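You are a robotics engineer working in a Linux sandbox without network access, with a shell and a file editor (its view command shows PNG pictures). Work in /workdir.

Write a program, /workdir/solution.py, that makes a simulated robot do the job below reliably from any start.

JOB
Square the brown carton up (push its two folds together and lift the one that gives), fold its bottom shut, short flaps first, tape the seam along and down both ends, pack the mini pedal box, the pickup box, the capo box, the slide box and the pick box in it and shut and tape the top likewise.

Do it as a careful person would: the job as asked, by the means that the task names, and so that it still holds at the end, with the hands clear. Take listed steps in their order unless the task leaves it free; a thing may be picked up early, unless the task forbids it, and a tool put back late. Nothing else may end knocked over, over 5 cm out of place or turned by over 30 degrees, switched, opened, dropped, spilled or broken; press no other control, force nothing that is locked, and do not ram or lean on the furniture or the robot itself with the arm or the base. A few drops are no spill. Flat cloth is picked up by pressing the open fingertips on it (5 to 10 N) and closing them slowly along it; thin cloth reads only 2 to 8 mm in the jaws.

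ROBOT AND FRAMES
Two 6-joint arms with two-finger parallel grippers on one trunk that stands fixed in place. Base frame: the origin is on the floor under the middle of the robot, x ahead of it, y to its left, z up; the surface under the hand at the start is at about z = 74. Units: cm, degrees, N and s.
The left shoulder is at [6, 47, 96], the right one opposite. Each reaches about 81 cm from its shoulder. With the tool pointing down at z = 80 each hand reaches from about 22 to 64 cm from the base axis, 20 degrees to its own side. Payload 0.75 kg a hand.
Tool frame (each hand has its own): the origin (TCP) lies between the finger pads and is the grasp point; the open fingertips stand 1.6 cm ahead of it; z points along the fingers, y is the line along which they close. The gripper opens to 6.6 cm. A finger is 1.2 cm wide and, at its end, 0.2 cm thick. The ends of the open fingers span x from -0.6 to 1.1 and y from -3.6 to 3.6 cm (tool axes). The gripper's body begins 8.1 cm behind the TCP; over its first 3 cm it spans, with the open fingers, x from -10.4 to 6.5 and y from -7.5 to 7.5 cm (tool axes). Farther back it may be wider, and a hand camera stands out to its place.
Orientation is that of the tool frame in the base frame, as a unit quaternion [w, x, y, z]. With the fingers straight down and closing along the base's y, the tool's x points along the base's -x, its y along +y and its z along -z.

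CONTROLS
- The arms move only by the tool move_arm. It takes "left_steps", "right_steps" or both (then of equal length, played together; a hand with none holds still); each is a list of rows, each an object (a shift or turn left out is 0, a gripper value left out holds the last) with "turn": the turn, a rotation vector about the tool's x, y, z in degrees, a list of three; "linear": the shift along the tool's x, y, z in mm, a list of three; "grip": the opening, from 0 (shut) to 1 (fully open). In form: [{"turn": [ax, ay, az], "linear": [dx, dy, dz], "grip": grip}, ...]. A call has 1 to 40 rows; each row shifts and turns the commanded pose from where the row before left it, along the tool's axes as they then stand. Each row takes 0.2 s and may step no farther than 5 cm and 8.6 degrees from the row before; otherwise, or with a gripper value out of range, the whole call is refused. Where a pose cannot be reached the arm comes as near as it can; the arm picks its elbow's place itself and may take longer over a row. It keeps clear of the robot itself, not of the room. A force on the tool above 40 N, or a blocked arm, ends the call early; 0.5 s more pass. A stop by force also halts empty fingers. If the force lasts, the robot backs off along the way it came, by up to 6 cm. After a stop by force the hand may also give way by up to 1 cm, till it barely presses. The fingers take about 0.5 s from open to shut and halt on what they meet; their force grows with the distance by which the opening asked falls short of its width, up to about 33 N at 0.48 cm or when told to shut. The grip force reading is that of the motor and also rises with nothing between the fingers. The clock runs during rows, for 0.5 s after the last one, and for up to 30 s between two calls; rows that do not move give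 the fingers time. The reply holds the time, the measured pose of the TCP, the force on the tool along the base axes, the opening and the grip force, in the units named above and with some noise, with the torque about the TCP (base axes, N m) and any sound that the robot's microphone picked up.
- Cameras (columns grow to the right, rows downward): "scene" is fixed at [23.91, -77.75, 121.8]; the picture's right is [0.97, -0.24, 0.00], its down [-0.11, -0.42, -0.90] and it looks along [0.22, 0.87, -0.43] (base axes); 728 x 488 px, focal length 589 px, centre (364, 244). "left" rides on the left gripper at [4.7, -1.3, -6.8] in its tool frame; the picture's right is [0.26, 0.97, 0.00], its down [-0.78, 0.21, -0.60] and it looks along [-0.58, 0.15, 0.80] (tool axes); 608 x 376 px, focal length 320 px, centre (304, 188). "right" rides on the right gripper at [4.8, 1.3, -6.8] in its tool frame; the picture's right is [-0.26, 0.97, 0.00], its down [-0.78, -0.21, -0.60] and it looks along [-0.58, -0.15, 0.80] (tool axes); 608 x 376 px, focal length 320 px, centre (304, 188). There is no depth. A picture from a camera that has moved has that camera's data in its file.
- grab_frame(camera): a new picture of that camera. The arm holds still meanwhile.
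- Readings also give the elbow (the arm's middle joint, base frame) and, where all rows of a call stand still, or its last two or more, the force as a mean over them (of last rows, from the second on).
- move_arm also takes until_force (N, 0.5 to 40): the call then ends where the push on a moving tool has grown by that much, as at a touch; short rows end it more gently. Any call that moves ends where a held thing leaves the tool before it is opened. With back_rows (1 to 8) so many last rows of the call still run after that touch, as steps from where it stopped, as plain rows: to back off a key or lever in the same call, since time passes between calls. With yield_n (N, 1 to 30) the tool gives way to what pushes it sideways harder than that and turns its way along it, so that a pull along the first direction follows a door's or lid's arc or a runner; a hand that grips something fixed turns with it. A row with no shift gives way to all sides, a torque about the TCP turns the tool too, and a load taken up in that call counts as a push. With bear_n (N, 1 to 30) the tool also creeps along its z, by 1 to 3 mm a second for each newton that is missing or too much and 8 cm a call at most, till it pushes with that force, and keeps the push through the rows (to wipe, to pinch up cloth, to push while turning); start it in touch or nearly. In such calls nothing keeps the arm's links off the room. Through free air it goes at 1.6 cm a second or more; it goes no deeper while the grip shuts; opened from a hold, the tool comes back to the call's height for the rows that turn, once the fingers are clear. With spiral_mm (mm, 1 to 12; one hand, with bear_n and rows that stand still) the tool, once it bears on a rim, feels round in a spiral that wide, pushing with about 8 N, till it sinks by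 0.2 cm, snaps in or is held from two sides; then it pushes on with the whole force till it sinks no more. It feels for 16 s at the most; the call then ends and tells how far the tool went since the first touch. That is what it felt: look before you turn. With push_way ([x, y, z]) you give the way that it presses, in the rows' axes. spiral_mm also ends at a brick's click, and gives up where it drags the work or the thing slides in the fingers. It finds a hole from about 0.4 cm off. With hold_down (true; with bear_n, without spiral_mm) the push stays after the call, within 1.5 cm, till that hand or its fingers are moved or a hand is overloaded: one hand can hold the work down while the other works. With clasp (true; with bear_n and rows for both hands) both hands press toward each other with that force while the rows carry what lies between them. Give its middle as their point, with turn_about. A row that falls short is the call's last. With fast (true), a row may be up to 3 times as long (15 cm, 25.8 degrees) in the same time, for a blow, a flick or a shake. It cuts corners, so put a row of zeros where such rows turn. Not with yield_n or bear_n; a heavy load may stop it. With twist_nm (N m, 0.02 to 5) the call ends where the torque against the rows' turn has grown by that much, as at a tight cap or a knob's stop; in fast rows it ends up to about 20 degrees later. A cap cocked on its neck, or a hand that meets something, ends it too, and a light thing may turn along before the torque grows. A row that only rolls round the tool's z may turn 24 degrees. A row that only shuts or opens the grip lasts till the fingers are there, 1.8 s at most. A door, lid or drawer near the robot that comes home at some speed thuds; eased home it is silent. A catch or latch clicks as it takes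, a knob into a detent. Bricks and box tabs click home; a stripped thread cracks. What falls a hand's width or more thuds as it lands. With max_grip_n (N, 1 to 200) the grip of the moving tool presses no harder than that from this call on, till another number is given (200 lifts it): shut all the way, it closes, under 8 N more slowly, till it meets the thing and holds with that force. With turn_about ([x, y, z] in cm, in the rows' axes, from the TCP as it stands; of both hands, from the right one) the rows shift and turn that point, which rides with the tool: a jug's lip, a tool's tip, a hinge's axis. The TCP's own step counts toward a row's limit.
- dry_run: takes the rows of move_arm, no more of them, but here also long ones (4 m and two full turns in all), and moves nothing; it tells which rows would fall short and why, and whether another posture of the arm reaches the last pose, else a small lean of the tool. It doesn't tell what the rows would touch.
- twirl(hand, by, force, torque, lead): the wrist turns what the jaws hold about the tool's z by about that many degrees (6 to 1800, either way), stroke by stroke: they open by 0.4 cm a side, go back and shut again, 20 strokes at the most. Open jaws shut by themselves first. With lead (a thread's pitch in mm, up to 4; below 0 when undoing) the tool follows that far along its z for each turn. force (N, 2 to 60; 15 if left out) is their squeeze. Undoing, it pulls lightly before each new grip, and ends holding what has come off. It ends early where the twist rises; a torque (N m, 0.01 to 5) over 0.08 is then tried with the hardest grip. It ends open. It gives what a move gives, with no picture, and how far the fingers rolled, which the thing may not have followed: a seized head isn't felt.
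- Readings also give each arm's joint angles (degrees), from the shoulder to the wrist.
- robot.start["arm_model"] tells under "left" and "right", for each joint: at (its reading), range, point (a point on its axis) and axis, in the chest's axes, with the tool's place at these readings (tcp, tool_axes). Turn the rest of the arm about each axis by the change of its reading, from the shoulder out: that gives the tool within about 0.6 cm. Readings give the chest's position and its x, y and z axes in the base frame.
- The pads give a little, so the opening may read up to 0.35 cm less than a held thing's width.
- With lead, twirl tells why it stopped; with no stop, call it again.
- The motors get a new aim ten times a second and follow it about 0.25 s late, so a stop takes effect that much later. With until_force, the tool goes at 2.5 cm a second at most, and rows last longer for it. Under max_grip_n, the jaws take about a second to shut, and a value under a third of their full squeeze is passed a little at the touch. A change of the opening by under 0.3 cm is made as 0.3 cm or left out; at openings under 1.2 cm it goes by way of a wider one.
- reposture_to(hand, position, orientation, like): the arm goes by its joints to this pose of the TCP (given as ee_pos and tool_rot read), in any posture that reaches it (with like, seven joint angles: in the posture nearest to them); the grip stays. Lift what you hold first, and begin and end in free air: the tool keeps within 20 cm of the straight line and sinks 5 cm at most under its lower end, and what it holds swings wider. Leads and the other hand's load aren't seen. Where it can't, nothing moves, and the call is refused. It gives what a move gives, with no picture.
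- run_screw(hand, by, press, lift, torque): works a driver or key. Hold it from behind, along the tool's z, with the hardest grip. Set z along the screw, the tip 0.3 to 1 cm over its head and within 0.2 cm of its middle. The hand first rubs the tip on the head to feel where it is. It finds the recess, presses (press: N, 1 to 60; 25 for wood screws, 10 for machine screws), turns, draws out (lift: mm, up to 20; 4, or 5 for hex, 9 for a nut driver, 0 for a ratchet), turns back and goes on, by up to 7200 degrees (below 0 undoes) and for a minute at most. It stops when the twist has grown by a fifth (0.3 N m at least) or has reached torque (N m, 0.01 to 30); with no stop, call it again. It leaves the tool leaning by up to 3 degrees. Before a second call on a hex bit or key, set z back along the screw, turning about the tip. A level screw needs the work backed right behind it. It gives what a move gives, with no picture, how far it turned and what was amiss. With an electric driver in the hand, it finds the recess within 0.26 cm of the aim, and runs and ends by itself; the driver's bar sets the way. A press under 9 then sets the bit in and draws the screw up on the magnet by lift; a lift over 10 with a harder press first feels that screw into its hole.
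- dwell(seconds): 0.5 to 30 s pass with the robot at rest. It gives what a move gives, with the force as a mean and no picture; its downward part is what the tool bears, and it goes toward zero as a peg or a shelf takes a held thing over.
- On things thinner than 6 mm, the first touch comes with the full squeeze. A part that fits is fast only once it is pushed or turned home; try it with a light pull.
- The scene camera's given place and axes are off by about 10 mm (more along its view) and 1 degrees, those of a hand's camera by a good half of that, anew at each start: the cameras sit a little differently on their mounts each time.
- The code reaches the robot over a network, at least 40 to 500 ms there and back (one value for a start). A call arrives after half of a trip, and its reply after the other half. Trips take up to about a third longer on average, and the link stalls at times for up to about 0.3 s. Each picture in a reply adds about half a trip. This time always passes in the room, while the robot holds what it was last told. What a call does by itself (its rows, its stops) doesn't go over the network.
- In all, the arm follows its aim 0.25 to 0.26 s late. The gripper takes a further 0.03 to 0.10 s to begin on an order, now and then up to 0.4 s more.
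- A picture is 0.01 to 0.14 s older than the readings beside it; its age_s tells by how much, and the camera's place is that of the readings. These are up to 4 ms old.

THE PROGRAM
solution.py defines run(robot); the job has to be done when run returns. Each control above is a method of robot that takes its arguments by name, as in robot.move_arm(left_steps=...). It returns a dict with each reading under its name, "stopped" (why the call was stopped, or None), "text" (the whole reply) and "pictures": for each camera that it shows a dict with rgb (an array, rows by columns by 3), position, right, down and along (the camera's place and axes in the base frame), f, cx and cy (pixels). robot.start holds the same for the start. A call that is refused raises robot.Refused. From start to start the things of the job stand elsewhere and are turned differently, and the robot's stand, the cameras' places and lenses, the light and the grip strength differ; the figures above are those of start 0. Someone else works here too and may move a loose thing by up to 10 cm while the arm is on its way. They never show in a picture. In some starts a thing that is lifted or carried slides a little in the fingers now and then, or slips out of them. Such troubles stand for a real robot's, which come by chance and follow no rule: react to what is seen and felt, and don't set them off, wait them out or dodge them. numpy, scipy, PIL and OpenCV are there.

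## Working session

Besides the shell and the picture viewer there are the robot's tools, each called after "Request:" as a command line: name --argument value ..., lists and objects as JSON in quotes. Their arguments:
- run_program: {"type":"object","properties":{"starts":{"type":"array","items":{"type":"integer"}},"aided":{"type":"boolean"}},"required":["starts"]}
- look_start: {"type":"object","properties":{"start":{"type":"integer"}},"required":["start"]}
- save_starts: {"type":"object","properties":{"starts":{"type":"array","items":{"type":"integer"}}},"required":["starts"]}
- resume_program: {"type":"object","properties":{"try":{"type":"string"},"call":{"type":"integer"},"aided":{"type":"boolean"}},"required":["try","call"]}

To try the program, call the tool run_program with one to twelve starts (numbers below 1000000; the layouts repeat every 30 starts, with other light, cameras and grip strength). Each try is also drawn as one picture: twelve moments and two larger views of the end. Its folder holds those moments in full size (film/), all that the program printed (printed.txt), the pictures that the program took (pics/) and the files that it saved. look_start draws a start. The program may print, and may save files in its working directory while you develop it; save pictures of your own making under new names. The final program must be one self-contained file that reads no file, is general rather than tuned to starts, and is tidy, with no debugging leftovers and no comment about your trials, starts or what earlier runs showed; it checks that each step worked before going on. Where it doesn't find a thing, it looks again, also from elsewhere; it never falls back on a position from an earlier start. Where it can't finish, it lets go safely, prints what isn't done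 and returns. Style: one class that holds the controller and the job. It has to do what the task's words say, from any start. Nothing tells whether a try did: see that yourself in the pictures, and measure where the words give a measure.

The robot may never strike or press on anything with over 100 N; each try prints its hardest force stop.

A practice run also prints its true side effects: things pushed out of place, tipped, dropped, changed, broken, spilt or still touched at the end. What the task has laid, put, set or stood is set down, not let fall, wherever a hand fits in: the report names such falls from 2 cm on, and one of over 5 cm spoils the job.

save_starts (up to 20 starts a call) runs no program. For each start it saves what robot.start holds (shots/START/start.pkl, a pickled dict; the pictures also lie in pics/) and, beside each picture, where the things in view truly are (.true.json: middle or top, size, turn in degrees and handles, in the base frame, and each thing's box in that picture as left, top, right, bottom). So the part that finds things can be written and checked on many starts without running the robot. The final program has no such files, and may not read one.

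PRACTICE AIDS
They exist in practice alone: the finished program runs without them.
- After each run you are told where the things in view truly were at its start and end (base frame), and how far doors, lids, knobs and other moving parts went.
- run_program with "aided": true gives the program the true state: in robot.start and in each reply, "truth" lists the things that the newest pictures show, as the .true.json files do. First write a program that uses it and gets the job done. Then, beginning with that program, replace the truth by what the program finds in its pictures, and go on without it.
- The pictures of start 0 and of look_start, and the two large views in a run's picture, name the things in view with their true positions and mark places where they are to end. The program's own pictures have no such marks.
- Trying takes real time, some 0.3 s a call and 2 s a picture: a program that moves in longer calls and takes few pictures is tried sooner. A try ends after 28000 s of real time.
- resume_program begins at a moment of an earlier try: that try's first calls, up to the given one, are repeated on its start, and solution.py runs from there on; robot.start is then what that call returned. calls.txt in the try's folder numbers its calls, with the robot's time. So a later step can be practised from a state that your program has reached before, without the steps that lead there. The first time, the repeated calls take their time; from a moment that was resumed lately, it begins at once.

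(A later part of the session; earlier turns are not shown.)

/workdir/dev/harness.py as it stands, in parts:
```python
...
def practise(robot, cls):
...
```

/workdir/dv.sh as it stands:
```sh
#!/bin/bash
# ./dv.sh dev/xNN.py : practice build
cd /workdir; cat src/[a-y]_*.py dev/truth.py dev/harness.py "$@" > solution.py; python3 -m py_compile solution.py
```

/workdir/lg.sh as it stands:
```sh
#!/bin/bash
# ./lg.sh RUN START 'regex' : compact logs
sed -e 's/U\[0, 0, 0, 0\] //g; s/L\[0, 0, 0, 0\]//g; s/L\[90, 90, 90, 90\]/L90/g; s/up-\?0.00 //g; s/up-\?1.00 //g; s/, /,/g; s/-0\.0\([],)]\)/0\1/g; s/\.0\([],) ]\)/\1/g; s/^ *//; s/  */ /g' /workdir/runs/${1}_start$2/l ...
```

```bash
cd /workdir && cat tmp/tp.py; python3 tmp/tp.py 067_start{78,72,81,76,82,68,61,65} | cut -c1-260; ./lg.sh 067 72 'long2 see|tape2 see' | cut -c1-150 | uniq -f2 | head -20
```

```text
import re,sys,glob
for d in sys.argv[1:]:
    out=''
    for l in open(f'/workdir/runs/{d}/log.txt'):
        w=l.split()
        if len(w)<3 or not w[1].startswith('tape'): continue
        if w[2]=='grip': out+=f'\n{d[-2:]} {w[0]:>4} {w[1][4:] or "1"} '+re.sub(r' +',' ',' '.join(w[3:])).replace('[ ','[')[:52]+' '
        if w[2]=='check': out+=w[-1] if w[-1].startswith('(') else ''
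        if w[2]=='felt': out+=' %.1f'%float(w[3])
        if w[2]=='roll': out+=('r' if 'rip' in l else '')+('S' if 'snap' in l else '')+('|' if re.search(r'roll \[(10.96|-13.46|13.06)',l) else '')
        if w[2]=='cells': out=out.split(' =>')[0] if False else out; last=l.split('cells ')[1][:15]; out=re.sub(r' =>.{15}$','',out)+' =>'+last
        if w[2]=='WITHDRAW': out+=' W'
    print(out,end='')
print()
 W =>...............
78  145 1 [-5.7 -1.7 -0.5] phi51.1 [-4.7 -1. -0.5] phi51.6 2.1 (0.6,0.5,0.0,1)| 1.2 0.6 0.5r 0.3r|r| 0.1r 0.0r -0.2 -0.0r -0.7 -0.0r -0.0r 0.1| -0.9r -0.3r -0.2 -0.2S =>###############
78  490 2 [-6. -1.3 -0.3] phi51.8 [-4.9 -1. -0.4] phi52.7 2.18 (0.4,0.5,-0.0,1)|r 1.0 0.7 0.4rS 0.0r|r| 0.4| 0.1r 0.0r -0.2 -0.0r -0.7 0.0r -0.1r 0.3r| -1.2r -0.4 -0.1rS -0.1r -0.2rS =>###############
72  140 1 [-5.6 -1.6 -0.5] phi53.4 [-5.8 -1.8 -0.3] phi53.9 2. (-0.2,-0.2,0.0,-0)| 1.2 0.7 0.2r 0.5 0.1|rS| 0.4| 0.3r -0.1r -0.4 -0.1 -0.0r -1.0r -0.0 -0.1r -0.1| -1.0r -0.7 -0.4r -0.2 -0.2S =>...############
72  204 1 [-5.8 -1.9 0.1] phi56.8 [-6.1 -1.7 0.2] phi56.9 2.17 (-0.3,-0.2,0.0,-0)| 1.4 0.8 0.1r 0.0r|r| 0.4r| 0.2r -0.3r -0.3 -0.0r -0.9 0.0r 0.1r 0.3| -0.9 -0.5r -0.2r -0.2 -0.1S =>###############
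72  555 2 [-5.3 -1.7 -0.3] phi53.8 [-5.4 -1.8 -0.3] phi54.2 2. (-0.3,-0.3,0.0,0)|r 1.3r 0.9 0.1rS 0.1r|r| 1.6r| 1.4r| 1.4 W =>###............
72  604 2 [-5.4 -1.8 -0.3] phi53.3 [-5.7 -1.7 -0.2] phi53.8 2. (-0.4,-0.2,0.0,-0)|r 1.2 0.8 0.1rS 0.4 0.0r|r| 1.6| 1.6| 1.6 W =>###............
72  654 2 [-5.4 -1.5 -0.3] phi53.6 [-5.5 -1.8 -0.2] phi54.2 2. (-0.3,-0.1,0.0,-0) W =>###............
72  691 2 [-5.3 -1.8 -0.4] phi54.2 [-5.6 -1.8 -0.2] phi54.9 2. (-0.3,-0.1,0.0,-0)|r 1.3 0.7 0.0rS 0.3r|r| 1.5r| 1.5r| 1.5 W =>###............
72  739 2 [-5.5 -1.5 -0.1] phi53.8 [-5.6 -1.7 -0.1] phi54.5 2. (-0.3,-0.1,0.0,-0)|r 1.0r 0.6 0.1rS 0.1r|r| 0.5| 0.3r -0.0r -0.3 -0.0r -0.8 -0.0r 0.0r 0.3r| -1.3r -0.4 -0.2rS -0.4r -0.0r -0.0S =>###############
81  139 1 [-5.9 -1.6 -0.3] phi52.6 [-5.8 -2.3 -0.4] phi53.4 2. (-0.1,-0.4,0.0,-1)| 0.9 0.8 0.2r 0.0r|r| 0.1r -0.0r -0.2 -0.0r -0.7r 0.0r -0.2r 0.2| -1.0r -0.3r -0.2 -0.0S =>###############
81  463 2 [-6.2 -1.7 -0.2] phi55.9 [-6.2 -2.1 0. ] phi55.4 2.1  W(-0.0,-0.5,0.0,-0) =>...............
81  506 2 [-5.6 -1.9 -0.5] phi53.9 [-5.7 -2.1 -0.3] phi53.8 2. (0.0,-0.4,-0.0,-1)|r 1.0r 0.8 0.0rS 0.0r|r| 0.2r -0.1r -0.2 -0.0r -0.6r 0.0r -0.2r 0.2| -1.1r -0.3rS -0.1r -0.1S =>###############
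76  138 1 [-6.3 -1.7 0.3] phi61.3 [-6.5 -1.8 0.3] phi60.4 2.18  W(-0.4,-0.0,0.0,-0) =>.............. 
76  180 1 [-5.7 -1.7 -0.1] phi53.1 [-5.8 -1.8 -0.5] phi53.8 2. (-0.4,-0.1,0.0,0)| 1.0 0.9 0.1r 0.1r|r| 0.4r| 0.4| 0.1r -0.3r -0.3r -0.0r -0.9 -0.0r 0.2r 0.1| -1.1r -0.5r -0.4 -0.1 -0.0S =>###############
76  544 2 [-5.4 -1.9 -0.3] phi55.8 [-5.5 -1.8 -0.3] phi54.6 2.  W(-0.4,-0.0,0.0,0) =>...............
76  587 2 [-5.2 -2.1 -0.5] phi57.5 [-5.6 -1.8 -0.3] phi54.4 2.  W(-0.5,0.0,-0.0,-0) =>...............
76  630 2 [-5.5 -1.5 -0.5] phi55.3 [-5.6 -1.8 -0.4] phi54.2 2.  W(-0.5,0.0,-0.0,-0) =>...............
76  673 2 [-5.7 -1.6 -0. ] phi58.6 [-5.8 -1.8 0.1] phi56.7 2.1  W(-0.5,-0.0,-0.0,-0) =>...............
76  716 2 [-5.9 -1.6 -0.1] phi57.9 [-6. -1.8 -0. ] phi56.6 2.1  W(-0.5,-0.0,-0.0,-0) =>...............
76  759 2 [-5.5 -1.6 -0.2] phi54.2 [-5.6 -1.8 -0.4] phi54.3 2.  W(-0.5,0.0,-0.0,-0) =>...............
76  802 2 [-5.5 -1.9 -0.3] phi56.6 [-5.7 -1.9 -0.2] phi55.3 2.  W(-0.5,-0.0,-0.0,0) =>...............
76  845 2 [-5.5 -1.6 -0.5] phi55.7 [-5.6 -1.9 -0.4] phi54.0 2.  W(-0.5,-0.0,-0.0,-0) =>...............
76  888 2 [-6.1 -1.4 -0.1] phi58.2 [-6.2 -1.8 -0. ] phi56.8 2.  W(-0.5,0.0,-0.0,-0) =>...............
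76  931 2 [-5.9 -1.7 -0.2] phi56.5 [-6. -1.8 -0.2] phi55.3 2.1  W(-0.5,-0.1,-0.0,-0) =>...............
76  974 2 [-5.2 -2. -0.3] phi56.6 [-5.5 -1.9 -0.3] phi54.9 2.1  W(-0.4,-0.0,-0.0,0) =>...............
76 1017 2 [-5.4 -1.6 -0.3] phi56.1 [-5.5 -1.9 -0.3] phi55.0 2.  W(-0.5,-0.0,-0.0,-0) =>............... W
82  138 1 [-5.5 -2. -0.2] phi55.6 [-5.6 -2.2 -0.1] phi54.8 2.1 (-0.4,-0.3,0.0,-0)| 1.1 0.6 0.1r -0.0r|r| 0.5r| 0.1r -0.2r -0.3 -0.0r -0.7 -0.0r -0.1r 0.2| -1.0r -0.3r -0.1 -0.0S =>###############
82  465 2 [-5.5 -1.9 -0.2] phi55.1 [-5.6 -2.1 -0.1] phi54.8 2. (-0.4,-0.3,0.0,-0)|r 1.1r 0.8 0.1rS 0.1r|r| 0.1r -0.1r -0.3 0.0r -0.7 -0.0r 0.0r 0.2r| -1.1r -0.5 -0.2rS -0.2r -0.1S =>###############
68  138 1 [-5.7 -2. -0.2] phi54.5 [-5.5 -2.1 -0.3] phi54.8 2.1 (0.1,-0.2,0.0,-1)| 1.1 0.8 0.1r 0.0r|r| 0.5| 0.2r -0.3r -0.4 -0.1 0.0r -0.8 -0.0r 0.3r 0.1r| -1.2r -0.6 -0.2r 0.1 0.1S =>###############
68  482 2 [-5.4 -1.7 -0.1] phi54.7 [-5.1 -2.1 -0.2] phi54.7 2. (0.1,-0.4,0.0,-0)|r 1.3r 0.8 0.1rS 0.0r|r| 0.4r| 0.3r -0.2r -0.3 -0.1r -0.8 -0.0r 0.1r 0.1r| -1.2r -0.6 -0.4rS 0.1r 0.1S =>###############
61  132 1 [-6. -1.8 -0.1] phi51.4 [-5.3 -1.9 -0.3] phi53.3 2.1 (0.3,-0.3,0.0,-0)| 1.3 0.8 0.6r 0.1r|r| 0.4| 0.3r -0.1r -0.3 -0.0r -0.7 -0.0r -0.0r 0.3r| -1.1r -0.2r -0.1 -0.2S =>###############
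61  451 2 [-5.7 -1.7 -0.2] phi52.4 [-5.2 -1.9 -0.2] phi54.2 2. (0.1,-0.2,0.0,-0)|r 1.0 0.6 -0.0rS 0.0r|r| 0.4| 0.2r 0.1r -0.2 -0.0r -0.7r -0.0r 0.1r 0.3r| -1.1r -0.4 -0.4rS -0.3r 0.0S =>###############
65  138 1 [-5.5 -1.8 -0.2] phi53.2 [-5.4 -2.1 -0.1] phi54.0 2. (-0.1,-0.5,0.0,-1)| 1.2 0.8 0.1r -0.0r|r| 0.5r| 0.4| 0.0r -0.3r -0.4 -0.0 -0.1r -0.8 -0.1r -0.1r 0.3| -1.1r -0.4 -0.1r -0.2 -0.2S =>###############
65  463 2 [-5.8 -1.6 -0.2] phi53.3 [-5.7 -2. -0.2] phi54.3 2.1 (-0.1,-0.4,0.0,-1)|r 0.9r 0.8 0.2rS 0.0r|r| 0.4| 0.1r 0.1r -0.3 -0.0r -0.8r -0.0r 0.1r 0.1r| -1.1r -0.5 -0.4rS -0.3r 0.0S =>###############
540 long2 see (38,-13.4,79.2,-38) sh90 U[53,82,54,83] L90 like 0.35 TRUE (38.3,-13.1,79.2,-38) sh90 U[53,88,53,88] L90 
579 tape2 see (36.7,-11.2,79.2,-38) sh90 U[88,82,89,83] L90 like 0.29 TRUE (37.2,-11.3,79.2,-39) sh90 U[90,90,90,90] L90 
584 tape2 see (36.6,-11.2,79.2,-38) sh90 U[88,82,85,83] L90 like 0.32 TRUE (37,-11.1,79.2,-38) sh90 U[90,90,90,90] L90 
587 tape2 see (36.6,-11.2,79.2,-38) sh90 U[88,82,88,83] L90 like 0.29 TRUE (37,-11.1,79.2,-38) sh90 U[90,90,90,90] L90 
590 tape2 see (36.6,-11.2,79.2,-38) sh90 U[86,82,86,83] L90 like 0.29 TRUE (37,-11.1,79.2,-38) sh90 U[90,90,90,90] L90 
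629 tape2 see (35.6,-9.5,79.2,-38) sh91 U[88,82,86,83] L90 like 0.28 TRUE (36,-9.4,79.2,-38) sh90 U[90,90,90,90] L90 
634 tape2 see (35.7,-9.5,79.2,-38) sh90 U[87,82,86,83] L90 like 0.30 TRUE (36,-9.4,79.2,-38) sh90 U[90,90,90,90] L90 
637 tape2 see (35.7,-9.5,79.2,-38) sh90 U[88,82,88,83] L90 like 0.29 TRUE (36,-9.4,79.2,-38) sh90 U[90,90,90,90] L90 
640 tape2 see (35.7,-9.5,79.2,-38) sh89 U[88,82,86,83] L90 like 0.29 TRUE (36,-9.4,79.2,-38) sh90 U[90,90,90,90] L90 
666 tape2 see (35.7,-9.5,79.2,-38) sh90 U[88,82,89,83] L90 like 0.29 TRUE (36,-9.4,79.2,-38) sh90 U[90,90,90,90] L90 
671 tape2 see (35.7,-9.5,79.2,-38) sh90 U[88,82,87,83] L90 like 0.31 TRUE (36,-9.4,79.2,-38) sh90 U[90,90,90,90] L90 
674 tape2 see (35.7,-9.5,79.2,-38) sh91 U[88,82,88,83] L90 like 0.29 TRUE (36,-9.4,79.2,-38) sh90 U[90,90,90,90] L90 
677 tape2 see (35.7,-9.5,79.2,-38) sh90 U[88,82,88,83] L90 like 0.29 TRUE (36,-9.4,79.2,-38) sh90 U[90,90,90,90] L90 
714 tape2 see (31.4,-5.4,79.2,-38) sh90 U[88,82,53,83] L90 like 0.19 TRUE (35.1,-7.9,79.2,-38) sh90 U[90,90,90,90] L90 
714 tape2 see (34.9,-8.1,79.2,-38) sh90 U[89,82,88,83] L90 like 0.29 TRUE (35.1,-7.9,79.2,-38) sh90 U[90,90,90,90] L90 
719 tape2 see (34.8,-7.9,79.2,-38) sh90 U[88,82,88,83] L90 like 0.32 TRUE (35.1,-7.9,79.2,-38) sh90 U[90,90,90,90] L90 
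722 tape2 see (34.8,-8,79.2,-38) sh90 U[88,82,88,83] L90 like 0.29 TRUE (35.1,-7.9,79.2,-38) sh90 U[90,90,90,90] L90 
782 tape2 see (33.4,-9.9,79.2,-38) sh90 U[90,90,90,90] L90 like 0.21 TRUE (35.1,-7.9,79.2,-38) sh90 U[90,90,90,90] L90 
785 tape2 see (36.3,-6.2,79.2,-38) sh90 U[90,90,90,90] L90 like 0.20 TRUE (35.1,-7.9,79.2,-38) sh90 U[90,90,90,90] L90 
785 tape2 see (34.9,-8.1,79.2,-37) sh90 U[90,90,90,90] L90 like 0.23 TRUE (35.1,-7.9,79.2,-38) sh90 U[90,90,90,90] L90 
```

```bash
cd /workdir && tail -1 runs/067_start72/log.txt; cat > dev/x2.py <<'EOF'
class X(Dev):
    NOTES = ('roll',)
    def look_at_tape(s, end): raise KeyboardInterrupt
def run(robot):
    try: practise(robot, X)
    except KeyboardInterrupt: pass
EOF
./dv.sh dev/x2.py
```

```text
 square:27 stand:79 short:93 long:106 tape:126 turn:247 pickup:297 slide:346 pedal:374 capo:416 pick:472 tow:487 short2:507 long2:520 tape2:541 home:789
```

Request:
resume_program --try "067_start72" --call 541 --aided true

```text
start 72: the program ran to its end; ended at 1404 s after 27 calls; force stops 0; side effects: none; picture: runs/068_start72/film.png
truly, at the start (base frame, cm): brown carton middle [42.4, -23.2, 74.2], turned -91.0 degrees; mini pedal box middle [54.4, 17.9, 76.6], turned -114.0 degrees; brown carton inside top [37.9, -23.1, 82.3], turned -91.0 degrees; pickup box middle [48.6, 5.1, 76.0], turned -114.0 degrees; capo box middle [47.2, 24.4, 75.6], turned -116.0 degrees; slide box middle [42.8, 14.5, 76.0], turned -116.0 degrees; pick box middle [38.7, 5.6, 75.4], turned -113.0 degrees; brown carton left wall middle [42.4, -20.2, 74.8], turned to 2.0 degrees (shut 90.0, open 0.0); brown carton left bottom flap middle [33.7, -20.0, 74.8], turned to 0.0 degrees (shut 90.0,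 open 0.0); brown carton front bottom flap middle [33.3, -23.0, 74.2], turned to 0.0 degrees (shut 90.0, open 0.0); brown carton left top flap middle [51.2, -20.3, 74.8], turned to 0.0 degrees (shut 90.0, open 0.0); brown carton front top flap middle [51.5, -23.4, 74.2], turned to 0.0 degrees (shut 90.0, open 0.0); brown carton back wall middle [42.1, -39.2, 75.1], turned to 178.0 degrees (shut 90.0, open 0.0); blue order tray middle [47.2, 13.2, 74.6], turned 156.0 degrees; brown carton back bottom flap middle [32.9, -39.0, 75.1], turned to 0.0 degrees (shut 90.0, open 0.0); brown carton back top flap middle [51.2, -39.3, 75.1], turned to 0.0 degrees (shut 90.0, open 0.0)
truly, at the end (base frame, cm): brown carton middle [33.2, -19.6, 79.2], turned 142.0 degrees; pick box middle [37.1, -14.7, 82.3], turned -129.0 degrees; brown carton front top flap middle [35.2, -17.0, 86.7], turned to 53.3 degrees (shut 90.0, open 0.0); brown carton right top flap middle [32.7, -8.7, 84.1], turned to 87.5 degrees (shut 90.0, open 0.0); brown carton right wall middle [29.5, -6.2, 79.2], turned to 89.7 degrees (shut 90.0, open 0.0); brown carton back top flap middle [41.3, -9.2, 86.7], turned to 53.3 degrees (shut 90.0, open 0.0); brown carton left top flap middle [43.9, -17.5, 84.1], turned to 87.5 degrees (shut 90.0, open 0.0); brown carton back wall middle [43.3, -6.7, 79.2], turned to 90.3 degrees (shut 90.0, open 0.0); brown carton left wall middle [47.1, -20.0, 79.2], turned to 89.7 degrees (shut 90.0, open 0.0); brown carton front bottom flap middle [35.7, -16.4, 74.2], turned to 90.1 degrees (shut 90.0, open 0.0); blue order tray middle [47.9, 13.9, 74.6], turned 155.0 degrees
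truly, parts that move: brown carton left wall turns from 90 (shut) to 0 (open) degrees: 2 at the start, 2 to 135.1 on the way, 89.7 at the end; brown carton left bottom flap turns from 90 (shut) to 0 (open) degrees: 0 at the start, 0 to 152.5 on the way, 89.8 at the end; brown carton front bottom flap turns from 90 (shut) to 0 (open) degrees: 0 at the start, 0 to 91 on the way, 90.1 at the end; brown carton left top flap turns from 90 (shut) to 0 (open) degrees: 0 at the start, 0 to 136.9 on the way, 87.5 at the end; brown carton front top flap turns from 90 (shut) to 0 (open) degrees: 0 at the start, -84.6 to 90.8 on the way, 53.3 at the end; brown carton back wall turns from 90 (shut) to 0 (open) degrees: 178 at the start, 45 to 178 on the way, 90.3 at the end; brown carton back bottom flap turns from 90 (shut) to 0 (open) degrees: 0 at the start, -4.7 to 90.8 on the way, 90.1 at the end; brown carton back top flap turns from 90 (shut) to 0 (open) degrees: 0 at the start, -6.8 to 90.8 on the way, 53.3 at the end
resumed /workdir/runs/067_start72/ck_tape2.pkl
While trying to tape the top: the carton seems to have moved.
[] end 1404 s, real 75, cpu 6
```

```bash
cd /workdir && ./lg.sh 068 72 | cut -c1-200; cat > dev/x2.py <<'EOF'
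class X(Dev):
    NOTES = ('roll',)
    def check_carton(s, shots): pass
    def look_at_tape(s, end): raise KeyboardInterrupt
def run(robot):
    try: practise(robot, X)
    except KeyboardInterrupt: pass
EOF
./dv.sh dev/x2.py; cat src/c_w_fit.py
```

```text
543 tape2 gun (45.2,-69.7,76.9,2) (-0.1,-0.1,0,-0) 
547 tape2 gripped the handle 2.17 e [-0.1,0.1,0.3] [0,0,0] F [4,-5,-1] [-6,4,4] 
555 tape2 grip [-5.4 -1.7 -0.3] phi53 [-5.6 -1.7 -0.3] phi53.6 2.17 
558 tape2 check [246 246 237 129] [724 724 823 539] [1 1 1 1] (-0.3,-0.3,0,0) 
558 tape2 WITHDRAW <run_path>.Trouble: the carton seems to have moved
562 tape2 laid e [-0.1,0,1] [0.8,-0.1,1] F [1,-6,-1] [0,0,18] 
568 tape2 see (38,-13.3,79.2,-38) sh90 U[53,82,54,83] L90 like 0.37 TRUE (38.3,-13.1,79.2,-38) sh90 U[53,88,53,88] L90 


# ---------------------------------------------------------------- fitting shapes to pictures

DIRECTIONS = 12
# A piece of an edge speaks against a shape where a picture bears it out less than this.
DOUBT = 0.2


def edge_maps(shot):
    """For each direction, how much more of an edge runs through or near each pixel than round about it."""
    light, (v, u) = np.log(shot.rgb.astype(np.float32) + 15), np.mgrid[-6:7, -6:7]
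    strength = []
    for angle in np.arange(DIRECTIONS) * 180 / DIRECTIONS:
        along, across = u * cos(angle) + v * sin(angle), v * cos(angle) - u * sin(angle)
        step = cv2.filter2D(light, -1, across * np.exp(-(along / 3.5) ** 2 - (across / 1.2) ** 2))
        strength.append(np.sqrt(cv2.transform(step * step, np.ones((1, 3)))))
    peak, grain = cv2.dilate(np.max(strength, 0), np.ones((3, 3))) + 1e-6, np.median(strength[0][shot.free > 0])
    maps = []
    for edge in strength:
        edge = (edge / peak) ** 3 * edge ** 2 / (edge ** 2 + (4 * grain) ** 2) * shot.free
        wide = cv2.dilate(edge, np.ones((7, 7)))
        both = cv2.GaussianBlur(edge, (0, 0), 0.6) + cv2.GaussianBlur(wide, (0, 0), 2.2) - cv2.blur(edge + wide, (45, 45))
        maps.append((60 * both * shot.free).astype(np.int8))
    return np.array(maps)


def halved(shot):
    """A picture at half its size."""
    return changed(shot, rgb=cv2.resize(shot.rgb, None, fx=0.5, fy=0.5, interpolation=cv2.INTER_AREA), edges=None,
                   free=np.pad(shot.free[2:-2:2, 2:-2:2], 1), focal=shot.focal / 2, centre=shot.centre / 2 - 0.25)


def edge_pieces(solid):
    """Short pieces of the edges of a solid: their starts and ends in turn."""
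    ends = [apply(frame, block_pieces(*half)) for frame, half in solid]
    stack = np.broadcast_shapes(*[part.shape[:-2] for part in ends])
    return np.concatenate([np.broadcast_to(part, stack + part.shape[-2:]) for part in ends], -2)


@cache
def block_pieces(*half):
    pieces = set()
    for axis in np.flatnonzero(vec(*half) > 0.25):
        marks = np.linspace(-half[axis], half[axis], int(half[axis] / 0.6) + 2)
        for corner in itertools.product(*[(-h, h) for h in half]):
            points = [corner[:axis] + (mark,) + corner[axis + 1:] for mark in marks]
            pieces.update(zip(points, points[1:]))
    return np.reshape(sorted(pieces), (-1, 3))


def in_sight(shot, points, solid):
    """Which points no block of the solid hides from the camera."""
    seen = np.ones(points.shape[:-1], bool)
    for frame, half in solid:
        if half.min() > 0:
            eye = apply(invert(frame), origin(shot.camera)[None])
            way = apply(invert(frame), points) - eye + 1e-9
            middle, reach = -eye / way, (half - 0.03) / np.abs(way)
            enter, leave = (middle - reach).max(-1), (middle + reach).min(-1)
            seen = seen & ((enter > leave) | (enter > 1) | (leave < 0))
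    return seen


def looked_up(image, pixels, *layer):
    """The values of an image at pixels, and nought outside it."""
    u, v = (np.clip(np.rint(pixels[..., k]), 0, image.shape[-1 - k] - 1).astype(int) for k in (0, 1))
    return image[(*layer, v, u)]


def support(shot, pieces, camera=None):
    """For each piece of an edge, how much of it a picture bears out, and how much it could show, in pixels."""
    if shot.edges is None:
        shot.edges = edge_maps(shot)
    pixels = project(shot, pieces, camera).astype(np.float32)
    middle, way = (pixels[..., ::2, :] + pixels[..., 1::2, :]) / 2, pixels[..., 1::2, :] - pixels[..., ::2, :]
    direction = np.rint(atan(way[..., 1], way[..., 0]) * (DIRECTIONS / 180)).astype(int) % DIRECTIONS
    length = np.minimum(np.hypot(way[..., 0], way[..., 1]), 14)
    return looked_up(shot.edges, middle, direction) * length / 120, looked_up(shot.free, middle) * length


def seen_pieces(shot, pieces, solid):
    return in_sight(shot, (pieces[..., ::2, :] + pieces[..., 1::2, :]) / 2, solid)


def agreement(shots, solid, around):
    """How much of a solid's edges the pictures bear out, and how much they could show."""
    pieces = edge_pieces(solid)
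    return sum((np.array(support(shot, pieces)) * seen_pieces(shot, pieces, solid + around)).sum(-1) for shot in shots)


def evidence(shots, solid, around):
    borne, shown = agreement(shots, solid, around)
    return borne - DOUBT * shown


def likeness(shots, solid, around):
    """The share of a solid's edges that the pictures bear out: about a third if it is there."""
    borne, shown = agreement(shots, solid, around)
    return borne / (shown + 100)


def likely_shifts(shots, solid, around, pivot, reach, swing, step=1.0):
    """The shifts over the table, and the turns about a pivot, that bring a solid's edges best onto those of the pictures."""
    steps = np.hstack(grid(*[np.arange(-reach, reach + 0.1, step)] * 2, np.arange(-swing, swing + 0.1, 4 * step)))
    back = invert(shift(*pivot) @ stand(steps[:, 0], steps[:, 1], 0, steps[:, 2]) @ shift(*-pivot))
    pieces, score = edge_pieces(solid), np.zeros(len(steps))
    for shot in shots:
        seen = pieces.reshape(-1, 2, 3)[seen_pieces(shot, pieces, solid + around)]
        seen = seen[::len(seen) // 160 + 1].reshape(-1, 3)
        for batch in np.array_split(np.arange(len(steps)), len(steps) // 1500 + 1):
            score[batch] += support(shot, seen, back[batch] @ shot.camera)[0].sum(-1)
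    found = []
    for _ in range(3):
        found.append(steps[score.argmax()])
        score[norm((steps - found[-1]) / (1, 1, 4)) < 2.5 * step] = -np.inf
    return found


def refine(shots, shape, values, steps, around):
    """Changes the values till the edges of the solid shape(*values) lie best on those of the pictures."""
    nudges = np.hstack(grid(*[(0, -step, step) if step else (0,) for step in steps]))
    for scale in (1, 0.4, 0.15):
        solid = shape(*values)
        seen = [np.repeat(seen_pieces(shot, edge_pieces(solid), solid + around), 2) for shot in shots]
        for _ in range(6):
            pieces = edge_pieces(shape(*(values + scale * nudges).T))
            best = np.argmax(sum(support(shot, pieces[:, part])[0].sum(-1) for shot, part in zip(shots, seen)))
            values = values + scale * nudges[best]
            if not best:
                break
    return values


def lying(carton):
    return carton.frame[..., 2, 2].max() < 0.5


def nudged(carton, x, y, yaw, shear):
    """The carton shifted and turned on the table, and with another shear under the same upper side."""
    if not lying(carton):
        return changed(carton, frame=shift(x, y) @ carton.frame @ turn('z', yaw), shear=shear)
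    ground = shift(x, y) @ ground_of(carton) @ turn('z', yaw) @ shift(2 * HALF_WIDTH * (cos(carton.shear) - cos(shear)))
    return changed(carton, frame=lying_carton(ground, shear).frame, shear=shear)


def fit_walls(shots, guess, around, step=(0, 0, 0)):
    """The carton at the place, near a guessed one, and with the shear that the pictures show."""
    shape = partial(nudged, guess)
    shears = np.clip(guess.shear + np.arange(-16, 17, 2), 1, 179)
    shear = shears[evidence(shots, carton_solid(shape(*step, shears)), around).argmax()]
    return shape(*refine(shots, lambda *values: carton_solid(shape(*values)), vec(*step, shear), (0.5, 0.5, 2, 3), around))


def fit_flaps(shots, carton, around):
    """The carton with its upper flaps at the angles that the pictures show.

    The long ones may hide the short ones, and taped ones stay shut.
    """
    for k in (0, 2, 1, 3):
        if max(carton.upper[::2]) < (30 if k % 2 else 90):
            angles = np.arange(-70, 111 if k % 2 else 90, 1.0)
            score = evidence(shots, [flap_block(carton, k, angles)], carton_solid(carton, (k,)) + around)
            score += 20 * np.exp(-((angles - carton.upper[k]) / 10) ** 2)
            carton = changed(carton, upper=carton.upper[:k] + [angles[score.argmax()]] + carton.upper[k + 1:])
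    return carton


def fit_carton(shots, guess, around, reach=12, swing=24):
    """The carton that the pictures show near a guessed one."""
    pivot = origin(ground_of(guess) if lying(guess) else guess.frame)
    found = [fit_walls(shots, guess, around, step) for step in likely_shifts(shots, carton_solid(guess), around, pivot, reach, swing)]
    carton = max(found, key=lambda carton: agreement(shots, carton_solid(carton), around)[0])
    return fit_walls(shots, carton if lying(carton) else fit_flaps(shots, carton, around), around)


def fit_level(shots, solid, frame, around):
    """The level frame, near a given one, that lays a solid's edges best on those of the pictures."""
    def place(x, y, yaw):
        return shift(x, y) @ frame @ turn('z', yaw)

    found = [place(*refine(shots, lambda *values: moved(place(*values), solid), step, (0.2, 0.2, 1), around))
             for step in likely_shifts(shots, moved(frame, solid), around, origin(frame), 2, 10, 0.33)]
    return max(found, key=lambda frame: evidence(shots, moved(frame, solid), around))


def tints(shot, *colours):
    """Where a picture shows one of the colours, with any print on them."""
    mask = np.any([tinted(shot, colour) for colour in colours], 0).astype(np.uint8)
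    return cv2.morphologyEx(mask, cv2.MORPH_CLOSE, np.ones((7, 7))) * shot.free


def colour_share(shots, colours, points):
    """For each point, the share of the pictures showing it that have one of the colours there."""
    votes, views = np.zeros((2,) + points.shape[:-1])
    for shot in shots:
        pixels = project(shot, points)
        votes, views = votes + looked_up(tints(shot, *colours), pixels), views + looked_up(shot.free, pixels)
    return (votes / np.maximum(views, 1)).astype(np.float32)


def shows_colour(shots, colour, part):
    """Whether the pictures have a colour on most of what they show of a block's top."""
    frame, half = part
    points = apply(frame, np.hstack(grid(np.linspace(-0.9, 0.9, 15), (-0.6, 0, 0.6), (1,))) * half)
    shown = np.any([looked_up(shot.free, project(shot, points)) for shot in shots], 0)
    return colour_share(shots, [colour], points).sum() >= 0.7 * shown.sum()


def raster(half):
    return np.stack(np.meshgrid(*[np.arange(-half, half + 0.1, 0.5)] * 2, [0], indexing='ij'), -1)[:, :, 0]


def coloured_places(shots, colours, patch, centre, reach):
    """The level frames within reach of a centre where the footprint of a solid best fits a patch of colour."""
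    places, window = raster(reach + 16) + centre, raster(int(norm(outline(patch)).max()) + 3)
    share, yaws, fits = colour_share(shots, colours, places), np.arange(0, 360, 8), []
    for yaw in yaws:
        gap = distance(window, moved(turn('z', yaw), patch))
        inside, about = gap <= 0, (gap > 0.6) & (gap < 2)
        fits.append(cv2.filter2D(share, -1, inside / inside.sum() - about / about.sum())[32:-32, 32:-32])
    best, yaw, places, found = np.max(fits, 0), yaws[np.argmax(fits, 0)], places[32:-32, 32:-32], []
    while len(found) < 3 and best.max() > 0.15:
        at = np.unravel_index(best.argmax(), best.shape)
        found.append(stand(*places[at], yaw[at]))
        best[norm(places - places[at]) < 4] = 0
    return found


def find_coloured(shots, colours, patch, edges, top, guess, reach, around):
    """The level frame of a thing at a guessed one or within reach of it, or None.

    It is told by its edges, and by a patch of colour that lies `top` above its frame; glare may turn that pale.
    """
    places = coloured_places(shots, colours, patch, origin(guess @ shift(0, 0, top)), reach)
    inside, best, found = raster(16)[distance(raster(16), patch) <= 0] + vec(0, 0, top), 0, None
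    for start in [guess] + [place @ shift(0, 0, -top) for place in places]:
        frame = fit_level(shots, edges, start, around)
        like = likeness(shots, moved(frame, edges), around)
        full, pale = (colour_share(shots, tones, apply(frame, inside)).mean()
                      for tones in (colours, [(hue, spread, 0.15) for hue, spread, _ in colours]))
        score = like + (full + pale) / 10
        if like > 0.18 and pale > 0.15 and score > max(best, 0.27) and distance(origin(frame)[None], around)[0] > 0:
            best, found = score, frame
    return found


def find_box(shots, name, guess, reach, around):
    solid = box_solid(name)
    frame = find_coloured(shots, [BOXES[name].colour], solid, solid, BOXES[name].size[2] / 2, guess, reach, around)
    return None if frame is None else frame @ turn('z', 180 * (frame[:2, 0] @ guess[:2, 0] < 0))


def find_gun(shots, guess, reach, around):
    return find_coloured(shots, [RED], GUN_RED, GUN_EDGES, 2, guess, reach, around)


def find_grip(shots, tool):
    """The tool's frame on the gun that it holds, or None."""
    def grip(x, y, z, slant, skew):
        return shift(x, y, z) @ gun_grip(GUN_DROOP + slant, skew)

    def edges(*values):
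        return moved(tool @ invert(grip(*values)), GUN_EDGES)

    tried = np.hstack(grid(np.arange(-4, 4.1, 0.5), (0,), np.arange(-2.5, 2.6, 0.5), np.arange(-16, 17, 2), (0,)))
    values = refine(shots, edges, tried[evidence(shots, edges(*tried.T), []).argmax()], (0.3, 0.15, 0.3, 1.5, 0.8), [])
    return grip(*values) if likeness(shots, edges(*values), []) > 0.15 else None


def find_tray(shots, guess):
    return find_coloured(shots, [TRAY_BLUE] + [kind.colour for kind in BOXES.values()], TRAY, TRAY, 1, guess, 28, [])


def find_leaflet(shots, points):
    """The leaflet's foot: roughly from the points that lie on its sheet, and then from the sheet's edges."""
    points = points[(points[:, 2] > TABLE + 5) & (points[:, 2] < TABLE + 27) & (norm(points[:, :2] - (65, -10)) < 55)]
    if len(points) < 15:
        return None
    x, yaw = grid(np.arange(35, 85, 0.5), np.arange(-30, 31.0))
    feet = (turn('z', yaw) @ shift(x, 0, TABLE))[:, 0]
    on_sheet = np.abs(apply(invert(feet @ SHEET), points)[..., 2]) < 0.5
    best = on_sheet.sum(1).argmax()
    foot = feet[best] @ shift(0, np.median(apply(invert(feet[best]), points[on_sheet[best]])[:, 1]))
    feet = foot @ shift(0, np.arange(-16, 16, 0.25))
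    foot = fit_level(shots, LEAFLET_EDGES, feet[evidence(shots, moved(feet, LEAFLET_EDGES), []).argmax()], [])
    return foot if on_sheet[best].sum() >= 15 else None


def table_edge(shots, lines, length):
    """Which of these frames lies along an edge of the table with its y; the first if the pictures show none."""
    score = evidence(shots, [block(lines, 0, length, 0)], PLATFORM)
    return origin(lines[score.argmax() if score.max() > 25 else 0])


def taped_cells(shots, carton):
    """For places up one end, along the seam and down the other end: 1 if taped, -1 if bare, 0 if not seen."""
    end = HALF_LENGTH + CARD
    places = carton.frame @ join(shift(end, 0, TOP - vec(3.2, 1.3)) @ turn('y', 90), shift(np.arange(10, -11, -2.0), 0, TOP),
                                 shift(-end, 0, TOP - vec(1.3, 3.2)) @ turn('y', -90))
    along, across = grid((-0.3, 0, 0.3), (-4.2, -3.6, -1.3, -0.8, 0.8, 1.3, 3.6, 4.2))
    points, strip = apply(places, np.c_[along, across, 0 * along]), np.abs(across[:, 0]) < 2
    warmer, weight = np.zeros((2, len(places)))
    for shot in shots:
        light, pixels = np.log(cv2.blur(shot.rgb, (3, 3)).astype(np.float32) + 5), project(shot, points)
        warmth = looked_up(light[..., 0] - light[..., 2], pixels)
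        facing = (unit(origin(shot.camera) - origin(places)) * places[:, :3, 2]).sum(1)
        seen = looked_up(shot.free, pixels).all(1) * np.maximum(facing - 0.2, 0)
        warmer, weight = warmer + seen * (np.median(warmth[:, strip], 1) - np.median(warmth[:, ~strip], 1)), weight + seen
    return np.sign(warmer - 0.2 * weight)
```

Request:
resume_program --try "067_start72" --call 541 --aided true

```text
start 72: the program ran to its end; ended at 1468 s after 73 calls; force stops 0; side effects: none; picture: runs/069_start72/film.png
truly, at the start (base frame, cm): brown carton middle [42.4, -23.2, 74.2], turned -91.0 degrees; mini pedal box middle [54.4, 17.9, 76.6], turned -114.0 degrees; brown carton inside top [37.9, -23.1, 82.3], turned -91.0 degrees; pickup box middle [48.6, 5.1, 76.0], turned -114.0 degrees; capo box middle [47.2, 24.4, 75.6], turned -116.0 degrees; slide box middle [42.8, 14.5, 76.0], turned -116.0 degrees; pick box middle [38.7, 5.6, 75.4], turned -113.0 degrees; brown carton left wall middle [42.4, -20.2, 74.8], turned to 2.0 degrees (shut 90.0, open 0.0); brown carton left bottom flap middle [33.7, -20.0, 74.8], turned to 0.0 degrees (shut 90.0, open 0.0); brown carton front bottom flap middle [33.3, -23.0, 74.2], turned to 0.0 degrees (shut 90.0, open 0.0); brown carton left top flap middle [51.2, -20.3, 74.8], turned to 0.0 degrees (shut 90.0, open 0.0); brown carton front top flap middle [51.5, -23.4, 74.2], turned to 0.0 degrees (shut 90.0, open 0.0); brown carton back wall middle [42.1, -39.2, 75.1], turned to 178.0 degrees (shut 90.0, open 0.0); blue order tray middle [47.2, 13.2, 74.6], turned 156.0 degrees; brown carton back bottom flap middle [32.9, -39.0, 75.1], turned to 0.0 degrees (shut 90.0, open 0.0); brown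 carton back top flap middle [51.2, -39.3, 75.1], turned to 0.0 degrees (shut 90.0, open 0.0)
truly, at the end (base frame, cm): brown carton middle [33.2, -19.5, 79.2], turned 142.0 degrees; red tape gun middle [44.1, -63.0, 76.9], turned -3.0 degrees; brown carton back top flap middle [40.8, -9.8, 84.3], turned to 90.3 degrees (shut 90.0, open 0.0); brown carton left top flap middle [43.8, -17.5, 83.9], turned to 90.0 degrees (shut 90.0, open 0.0); brown carton front top flap middle [35.7, -16.3, 84.3], turned to 90.2 degrees (shut 90.0, open 0.0); brown carton right wall middle [29.5, -6.2, 79.2], turned to 89.7 degrees (shut 90.0, open 0.0); brown carton left wall middle [47.0, -20.0, 79.2], turned to 89.7 degrees (shut 90.0, open 0.0); brown carton left bottom flap middle [43.8, -17.5, 74.5], turned to 89.7 degrees (shut 90.0, open 0.0); blue order tray middle [47.9, 13.9, 74.6], turned 155.0 degrees; brown carton front bottom flap middle [35.7, -16.3, 74.2], turned to 90.0 degrees (shut 90.0, open 0.0); carton leaflet middle [68.0, -31.0, 87.3], turned -90.0 degrees
truly, parts that move: brown carton left wall turns from 90 (shut) to 0 (open) degrees: 2 at the start, 2 to 89.8 on the way, 89.7 at the end; brown carton left bottom flap turns from 90 (shut) to 0 (open) degrees: 0 at the start, 0 to 89.8 on the way, 89.7 at the end; brown carton front bottom flap turns from 90 (shut) to 0 (open) degrees: 0 at the start, 0 to 90.1 on the way, 90 at the end; brown carton left top flap turns from 90 (shut) to 0 (open) degrees: 0 at the start, 0 to 90.8 on the way, 90 at the end; brown carton front top flap turns from 90 (shut) to 0 (open) degrees: 0 at the start, 0 to 90.3 on the way, 90.2 at the end; brown carton back wall turns from 90 (shut) to 0 (open) degrees: 178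 at the start, 90.2 to 178 on the way, 90.3 at the end; brown carton back bottom flap turns from 90 (shut) to 0 (open) degrees: 0 at the start, 0 to 0 on the way, 0 at the end; brown carton back top flap turns from 90 (shut) to 0 (open) degrees: 0 at the start, 0 to 90.4 on the way, 90.3 at the end
resumed /workdir/runs/067_start72/ck_tape2.pkl
[] end 1468 s, real 191, cpu 3
```

```bash
cd /workdir && ./lg.sh 069 72 | sed 's/F \[[^]]*\] //; s/ sh9.*L90//' | cut -c1-200; cat src/c_vision.py | sed -n 1,80p
```

```text
543 tape2 gun (45.2,-69.7,76.9,2) (-0.1,-0.1,0,0) 
547 tape2 gripped the handle 2.17 e [-0.1,0.1,0.3] [0.1,-0.1,0.1] [-6,4,6] 
555 tape2 grip [-5.3 -1.2 -0.4] phi53.9 [-5.4 -1.8 -0.2] phi54.4 2.17 
560 tape2 held e [0.6,-1.8,5.2] [0.1,-0.2,0.6] [-14,-2,-8] 
561 tape2 roll [13.06,-5.5,102,0,0] roller [12.91,0.25,-5.47] e105 phi54 e [0.6,-1.8,5.2] [0.2,0.1,-0.4] [20,2,-5] (38.3,-13.1,79.2,-38) 
563 tape2 roll [12.56,-5.5,102,7,0] roller [11.39,-0.16,-5.45] e106 phi54 e [0.6,-1.8,5.2] [0.5,-0.6,-0.2] [21,2,-6] (38.3,-13.1,79.2,-38) rip
564 tape2 felt 1.38 e [0.6,-1.8,5.2] [0.5,-0.6,-0.2] [21,2,-6] 
565 tape2 roll [12.56,-5.5,102,7,0] roller [11.24,-0.17,-5.36] e105 phi53 e [0.6,-1.8,5.2] [1.1,-1.1,0.1] [23,0,-4] (38.3,-13.1,79.2,-38) 
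566 tape2 felt 0.16 e [0.6,-1.8,5.2] [1.1,-1.1,0.1] [23,0,-4] 
567 tape2 roll [12.56,-2.5,102,7,-2] roller [11.03,-0.26,-2.38] e105 phi53 e [0.6,-1.8,5.1] [0.8,-1,-0.4] [6,-4,-13] (38.3,-13.1,79.2,-38) snap,rip
568 tape2 felt 0.37 e [0.6,-1.8,5.1] [0.8,-1,-0.4] [6,-4,-13] 
569 tape2 roll [12.56,-2.5,102,7,-2] roller [11,-0.19,-2.21] e105 phi53 e [0.5,-1.8,5.1] [1,-1.3,-0.2] [24,-1,-5] (38.2,-13.1,79.2,-38) 
570 tape2 felt 0.02 e [0.5,-1.8,5.1] [1,-1.3,-0.2] [24,-1,-5] 
571 tape2 roll [10.96,2,102,0,0] roller [8.85,-0.49,1.89] e105 phi52 e [0.6,-1.8,5.1] [0.2,0,-0.4] [19,4,-1] (38.2,-13.1,79.2,-38) rip
573 tape2 roll [10.96,1.2,102,0,7] roller [8.56,-0.47,1.04] e106 phi52 e [0.6,-1.8,5.1] [0.2,0.2,1.2] [6,0,10] (38.2,-13.1,79.2,-38) rip
574 tape2 felt 0.39 e [0.6,-1.8,5.1] [0.2,0.2,1.2] [6,0,10] 
575 tape2 roll [10.96,1.2,102,0,7] roller [8.71,-0.63,0.94] e106 phi51 e [0.6,-1.8,5.1] [0.4,0.1,1.4] [8,0,14] (38.2,-13.1,79.2,-38) 
576 tape2 felt 0.18 e [0.6,-1.8,5.1] [0.4,0.1,1.4] [8,0,14] 
577 tape2 roll [8,1.2,97,2,7] roller [4.67,-0.37,0.59] e102 phi53 e [0.6,-1.8,5.1] [0.3,0.1,1.4] [14,3,7] (38.2,-13.1,79.2,-38) rip,rip
578 tape2 felt 0.12 e [0.6,-1.8,5.1] [0.3,0.1,1.4] [14,3,7] 
579 tape2 roll [5,1.2,92,2,7] roller [1.55,-0.11,0.66] e97 phi53 e [0.6,-1.8,5.1] [0.4,0.2,1.9] [13,5,11] (38.2,-13.1,79.2,-38) rip
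580 tape2 felt -0.25 e [0.6,-1.8,5.1] [0.4,0.2,1.9] [13,5,11] 
584 tape2 roll [5,1.2,92,2,7] roller [1.55,-0.86,0.7] e96 phi52 e [0.5,-1.2,4.3] [0,0.2,1.7] [-6,-5,-4] (38.2,-13.1,79.2,-38) 
585 tape2 felt -0.05 e [0.5,-1.2,4.3] [0,0.2,1.7] [-6,-5,-4] 
586 tape2 roll [0.5,1.2,78,2,7] roller [-2.25,-0.01,0.99] e82 phi52 e [0.4,-1.2,4.3] [0.5,0.2,2.6] [8,8,15] (38.2,-13.1,79.2,-38) rip,rip
587 tape2 felt -0.87 e [0.4,-1.2,4.3] [0.5,0.2,2.6] [8,8,15] 
588 tape2 roll [0.5,1.2,78,2,7] roller [-2.65,-0.98,1] e82 phi52 e [0.4,-1.2,4.3] [0,0.1,1.7] [-4,-6,-4] (38.2,-13.1,79.2,-38) rip
589 tape2 felt -0 e [0.4,-1.2,4.3] [0,0.1,1.7] [-4,-6,-4] 
590 tape2 roll [-4,1.2,65,2,7] roller [-5.85,-1.12,1.3] e68 phi50 e [0.4,-1.2,4.3] [0.6,0.2,1.7] [0,-11,4] (38.2,-13.1,79.2,-38) 
591 tape2 felt -0.19 e [0.4,-1.2,4.3] [0.6,0.2,1.7] [0,-11,4] 
592 tape2 roll [-9,1.2,41,1,7] roller [-10.68,-1.02,0.65] e44 phi51 e [0.4,-1.2,4.2] [0.6,0.4,1.3] [2,-14,1] (38.2,-13.1,79.2,-38) rip,rip,rip
593 tape2 felt 0.01 e [0.4,-1.2,4.2] [0.6,0.4,1.3] [2,-14,1] 
594 tape2 roll [-13.46,-0.7,33,0,0] roller [-15.12,-0.45,-2.28] e37 phi53 e [0.4,-1.2,4.2] [0.2,0.2,-0.1] [2,-4,-2] (38.2,-13.1,79.2,-38) 
596 tape2 roll [-12.56,-0.7,33,-7,0] roller [-12.53,-0.75,-2.31] e35 phi53 e [0.4,-1.2,4.2] [0.1,0.2,-0.3] [-3,19,-8] (38.2,-13.1,79.2,-38) 
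597 tape2 felt -1.54 e [0.4,-1.2,4.2] [0.1,0.2,-0.3] [-3,19,-8] 
598 tape2 roll [-12.56,-0.7,33,-7,0] roller [-12.05,-0.68,-2.47] e36 phi53 e [0.4,-1.2,4.3] [-0.6,0.6,-0.1] [-8,21,-6] (38.2,-13.1,79.2,-38) 
599 tape2 felt -0.54 e [0.4,-1.2,4.3] [-0.6,0.6,-0.1] [-8,21,-6] 
600 tape2 roll [-12.56,-0.7,33,-7,0] roller [-11.57,-0.63,-2.57] e36 phi53 e [0.4,-1.2,4.3] [-0.7,0.6,0] [-7,21,-6] (38.2,-13.1,79.2,-38) rip
601 tape2 felt -0.46 e [0.4,-1.2,4.3] [-0.7,0.6,0] [-7,21,-6] 
602 tape2 roll [-12.56,-3,31,-7,2] roller [-11.41,-0.46,-5.33] e35 phi53 e [0.3,-1.2,4.3] [-0.6,0.7,0.3] [-4,0,1] (38.2,-13.1,79.2,-38) rip,snap,rip
603 tape2 felt -0.19 e [0.3,-1.2,4.3] [-0.6,0.7,0.3] [-4,0,1] 
604 tape2 roll [-12.56,-5.5,30,-7,2] roller [-11.37,-0.36,-7.81] e34 phi53 e [0.3,-1.2,4.2] [-0.8,0.9,0.4] [-6,4,3] (38.2,-13.1,79.2,-38) rip
605 tape2 felt -0.01 e [0.3,-1.2,4.2] [-0.8,0.9,0.4] [-6,4,3] 
606 tape2 roll [-16.56,-5.5,62,0,0] roller [-16.67,-0.02,-7.79] e65 phi53 e [0.3,-1.2,4.2] [0.1,0.3,-0.2] [1,18,-6] (38.2,-13.1,79.2,-38) 
608 tape2 roll [-18.56,6,65,0,0] roller [-18.8,-0.34,3.58] e68 phi53 e [0.3,-1.2,4.2] [-0.1,0.3,-0.4] [0,0,-13] (38.3,-13.1,79.2,-38) snap
612 tape2 laid e [0,0.2,0.1] [0.6,-0.1,0.8] [0,0,19] 

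# ---------------------------------------------------------------- calibration

# The joint angles (left, right) from which the hand cameras survey the table.
SURVEY = [((-28, -10, 91, -2, 97, -13), (52, 6, 77, 5, 98, 37)),
          ((20, -14, 132, -45, 74, 97), (68, 4, 116, -48, 35, 10)),
          ((-25, -38, 145, -86, 33, -56), (17, 9, 95, 68, 54, 62)),
          ((7, 44, 78, -60, 106, -24), (47, 40, 48, 5, 90, -59)),
          ((-36, 40, 59, -40, 82, 18), (-11, 34, 77, 48, 102, -46)),
          ((-41, 28, 62, -21, 73, -2), (-53, 2, 155, 66, 95, 2)),
          ((-73, 46, 54, 56, 102, 15), (-23, -46, 145, 48, 69, -117)),
          ((-58, 18, 60, -6, 100, -27), (13, -21, 102, -2, 103, -1))]
# How far off a hand's joint readings and its camera's mount may be, and a single picture beyond that.
ERROR_SPREAD = vec(1, 1.5, 1.5, 2.5, 2.5, 2.5, 0.6, 0.6, 0.6, 0.5, 0.5, 0.5)
PICTURE_SPREAD = vec(0.04, 0.04, 0.04, 0.08, 0.08, 0.08)
# Planes, with their extents, that lie about as the table's top and the leaflet's face do.
PLANES = [(shift(15, -70, TABLE + 3), (65, 120)), (shift(55, -65, TABLE - 4) @ turn('y', -55), (45, 90))]
FINGER_CORNERS = np.array([(x, y, z) for xs, ys, z in [((-0.35, 0.85), (0, 0.2), 1.6), ((-1.7, 1.7), (0, 1.8), -1.5),
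                                                       ((-3, 2.6), (0, 2.6), -4.2)] for x in xs for y in ys])


def camera_frame(shot, errors):
    """Where the camera of a picture was, given the errors of its arm's readings and of its mount."""
    return forward(shot.hand, shot.joints + errors[:6]) @ shot.mount @ step_frame(errors[6:])


def project(shot, points, camera=None):
    """The pixels of points in a picture."""
    local = apply(invert(shot.camera if camera is None else camera), points)
    return local[..., :2] / np.maximum(local[..., 2:], 0.5) * shot.focal + shot.centre


def rays(shot, pixels):
    return unit(np.c_[(pixels - shot.centre) / shot.focal, np.ones(len(pixels))]) @ shot.camera[:3, :3].T


def tinted(shot, colour):
    """Where a picture has a colour, given as hue, its spread and the least saturation."""
    hue, saturation, value = np.moveaxis(cv2.cvtColor(shot.rgb, cv2.COLOR_RGB2HSV_FULL), -1, 0)
    return (np.abs(wrap(hue * (360 / 256) - colour[0])) < colour[1]) & (saturation > 255 * colour[2]) & (value > 40)


def finger_mask(shot, border):
    """Where a picture is not covered by the hand's own fingers."""
    mask = np.ones(shot.rgb.shape[:2], np.uint8)
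    for side in (1, -1):
        corners = (FINGER_CORNERS + vec(0, shot.opening / 2, 0)) * vec(1, side, 1)
        pixels = project(shot, corners, invert(shot.tool) @ shot.camera)
        cv2.fillConvexPoly(mask, cv2.convexHull(np.round(pixels).astype(np.int32)), 0)
    return cv2.erode(mask, np.ones((2 * border + 1,) * 2))


def free_view(shot, centres, radii):
    """Where a picture shows neither its border, nor the hand's own fingers, nor the balls of the other arm."""
    free, depths = finger_mask(shot, 5), apply(invert(shot.camera), centres)[:, 2]
    for pixel, radius, depth in zip(project(shot, centres), radii, depths):
        if depth > 6:
            cv2.circle(free, np.rint(pixel).astype(int).tolist(), int((radius + 0.5) * shot.focal / depth), 0, -1)
    return np.pad(free[3:-3, 3:-3], 3)


def plane_to_picture(shot, plane, scale):
    """The homography from a raster on a frame's x-y plane, `scale` pixels to the cm, into a picture."""
    lens = np.array([[shot.focal, 0, shot.centre[0]], [0, shot.focal, shot.centre[1]], [0, 0, 1]])
    return lens @ (invert(shot.camera) @ plane)[:3, [0, 1, 3]] @ np.diag([1 / scale, 1 / scale, 1])


def features(shot):
    """Pixels and descriptors of a picture's features: as it is, and as if it faced each of the PLANES."""
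    grey, free = cv2.cvtColor(shot.rgb, cv2.COLOR_RGB2GRAY), finger_mask(shot, 10)
    free[:4] = free[-4:] = free[:, :4] = free[:, -4:] = 0
    sift, found = cv2.SIFT_create(1200, contrastThreshold=0.012, enable_precise_upscale=True), []
    for plane, size in [(None, None)] + PLANES:
        if plane is None:
            warp, view, mask = np.eye(3), grey, free
        else:
            warp, size = plane_to_picture(shot, plane, 8), (8 * size[0], 8 * size[1])
            view = cv2.warpPerspective(grey, warp, size, flags=cv2.INTER_CUBIC | cv2.WARP_INVERSE_MAP,
                                       borderMode=cv2.BORDER_REPLICATE)
            mask = cv2.warpPerspective(free, warp, size, flags=cv2.INTER_NEAREST | cv2.WARP_INVERSE_MAP)
```

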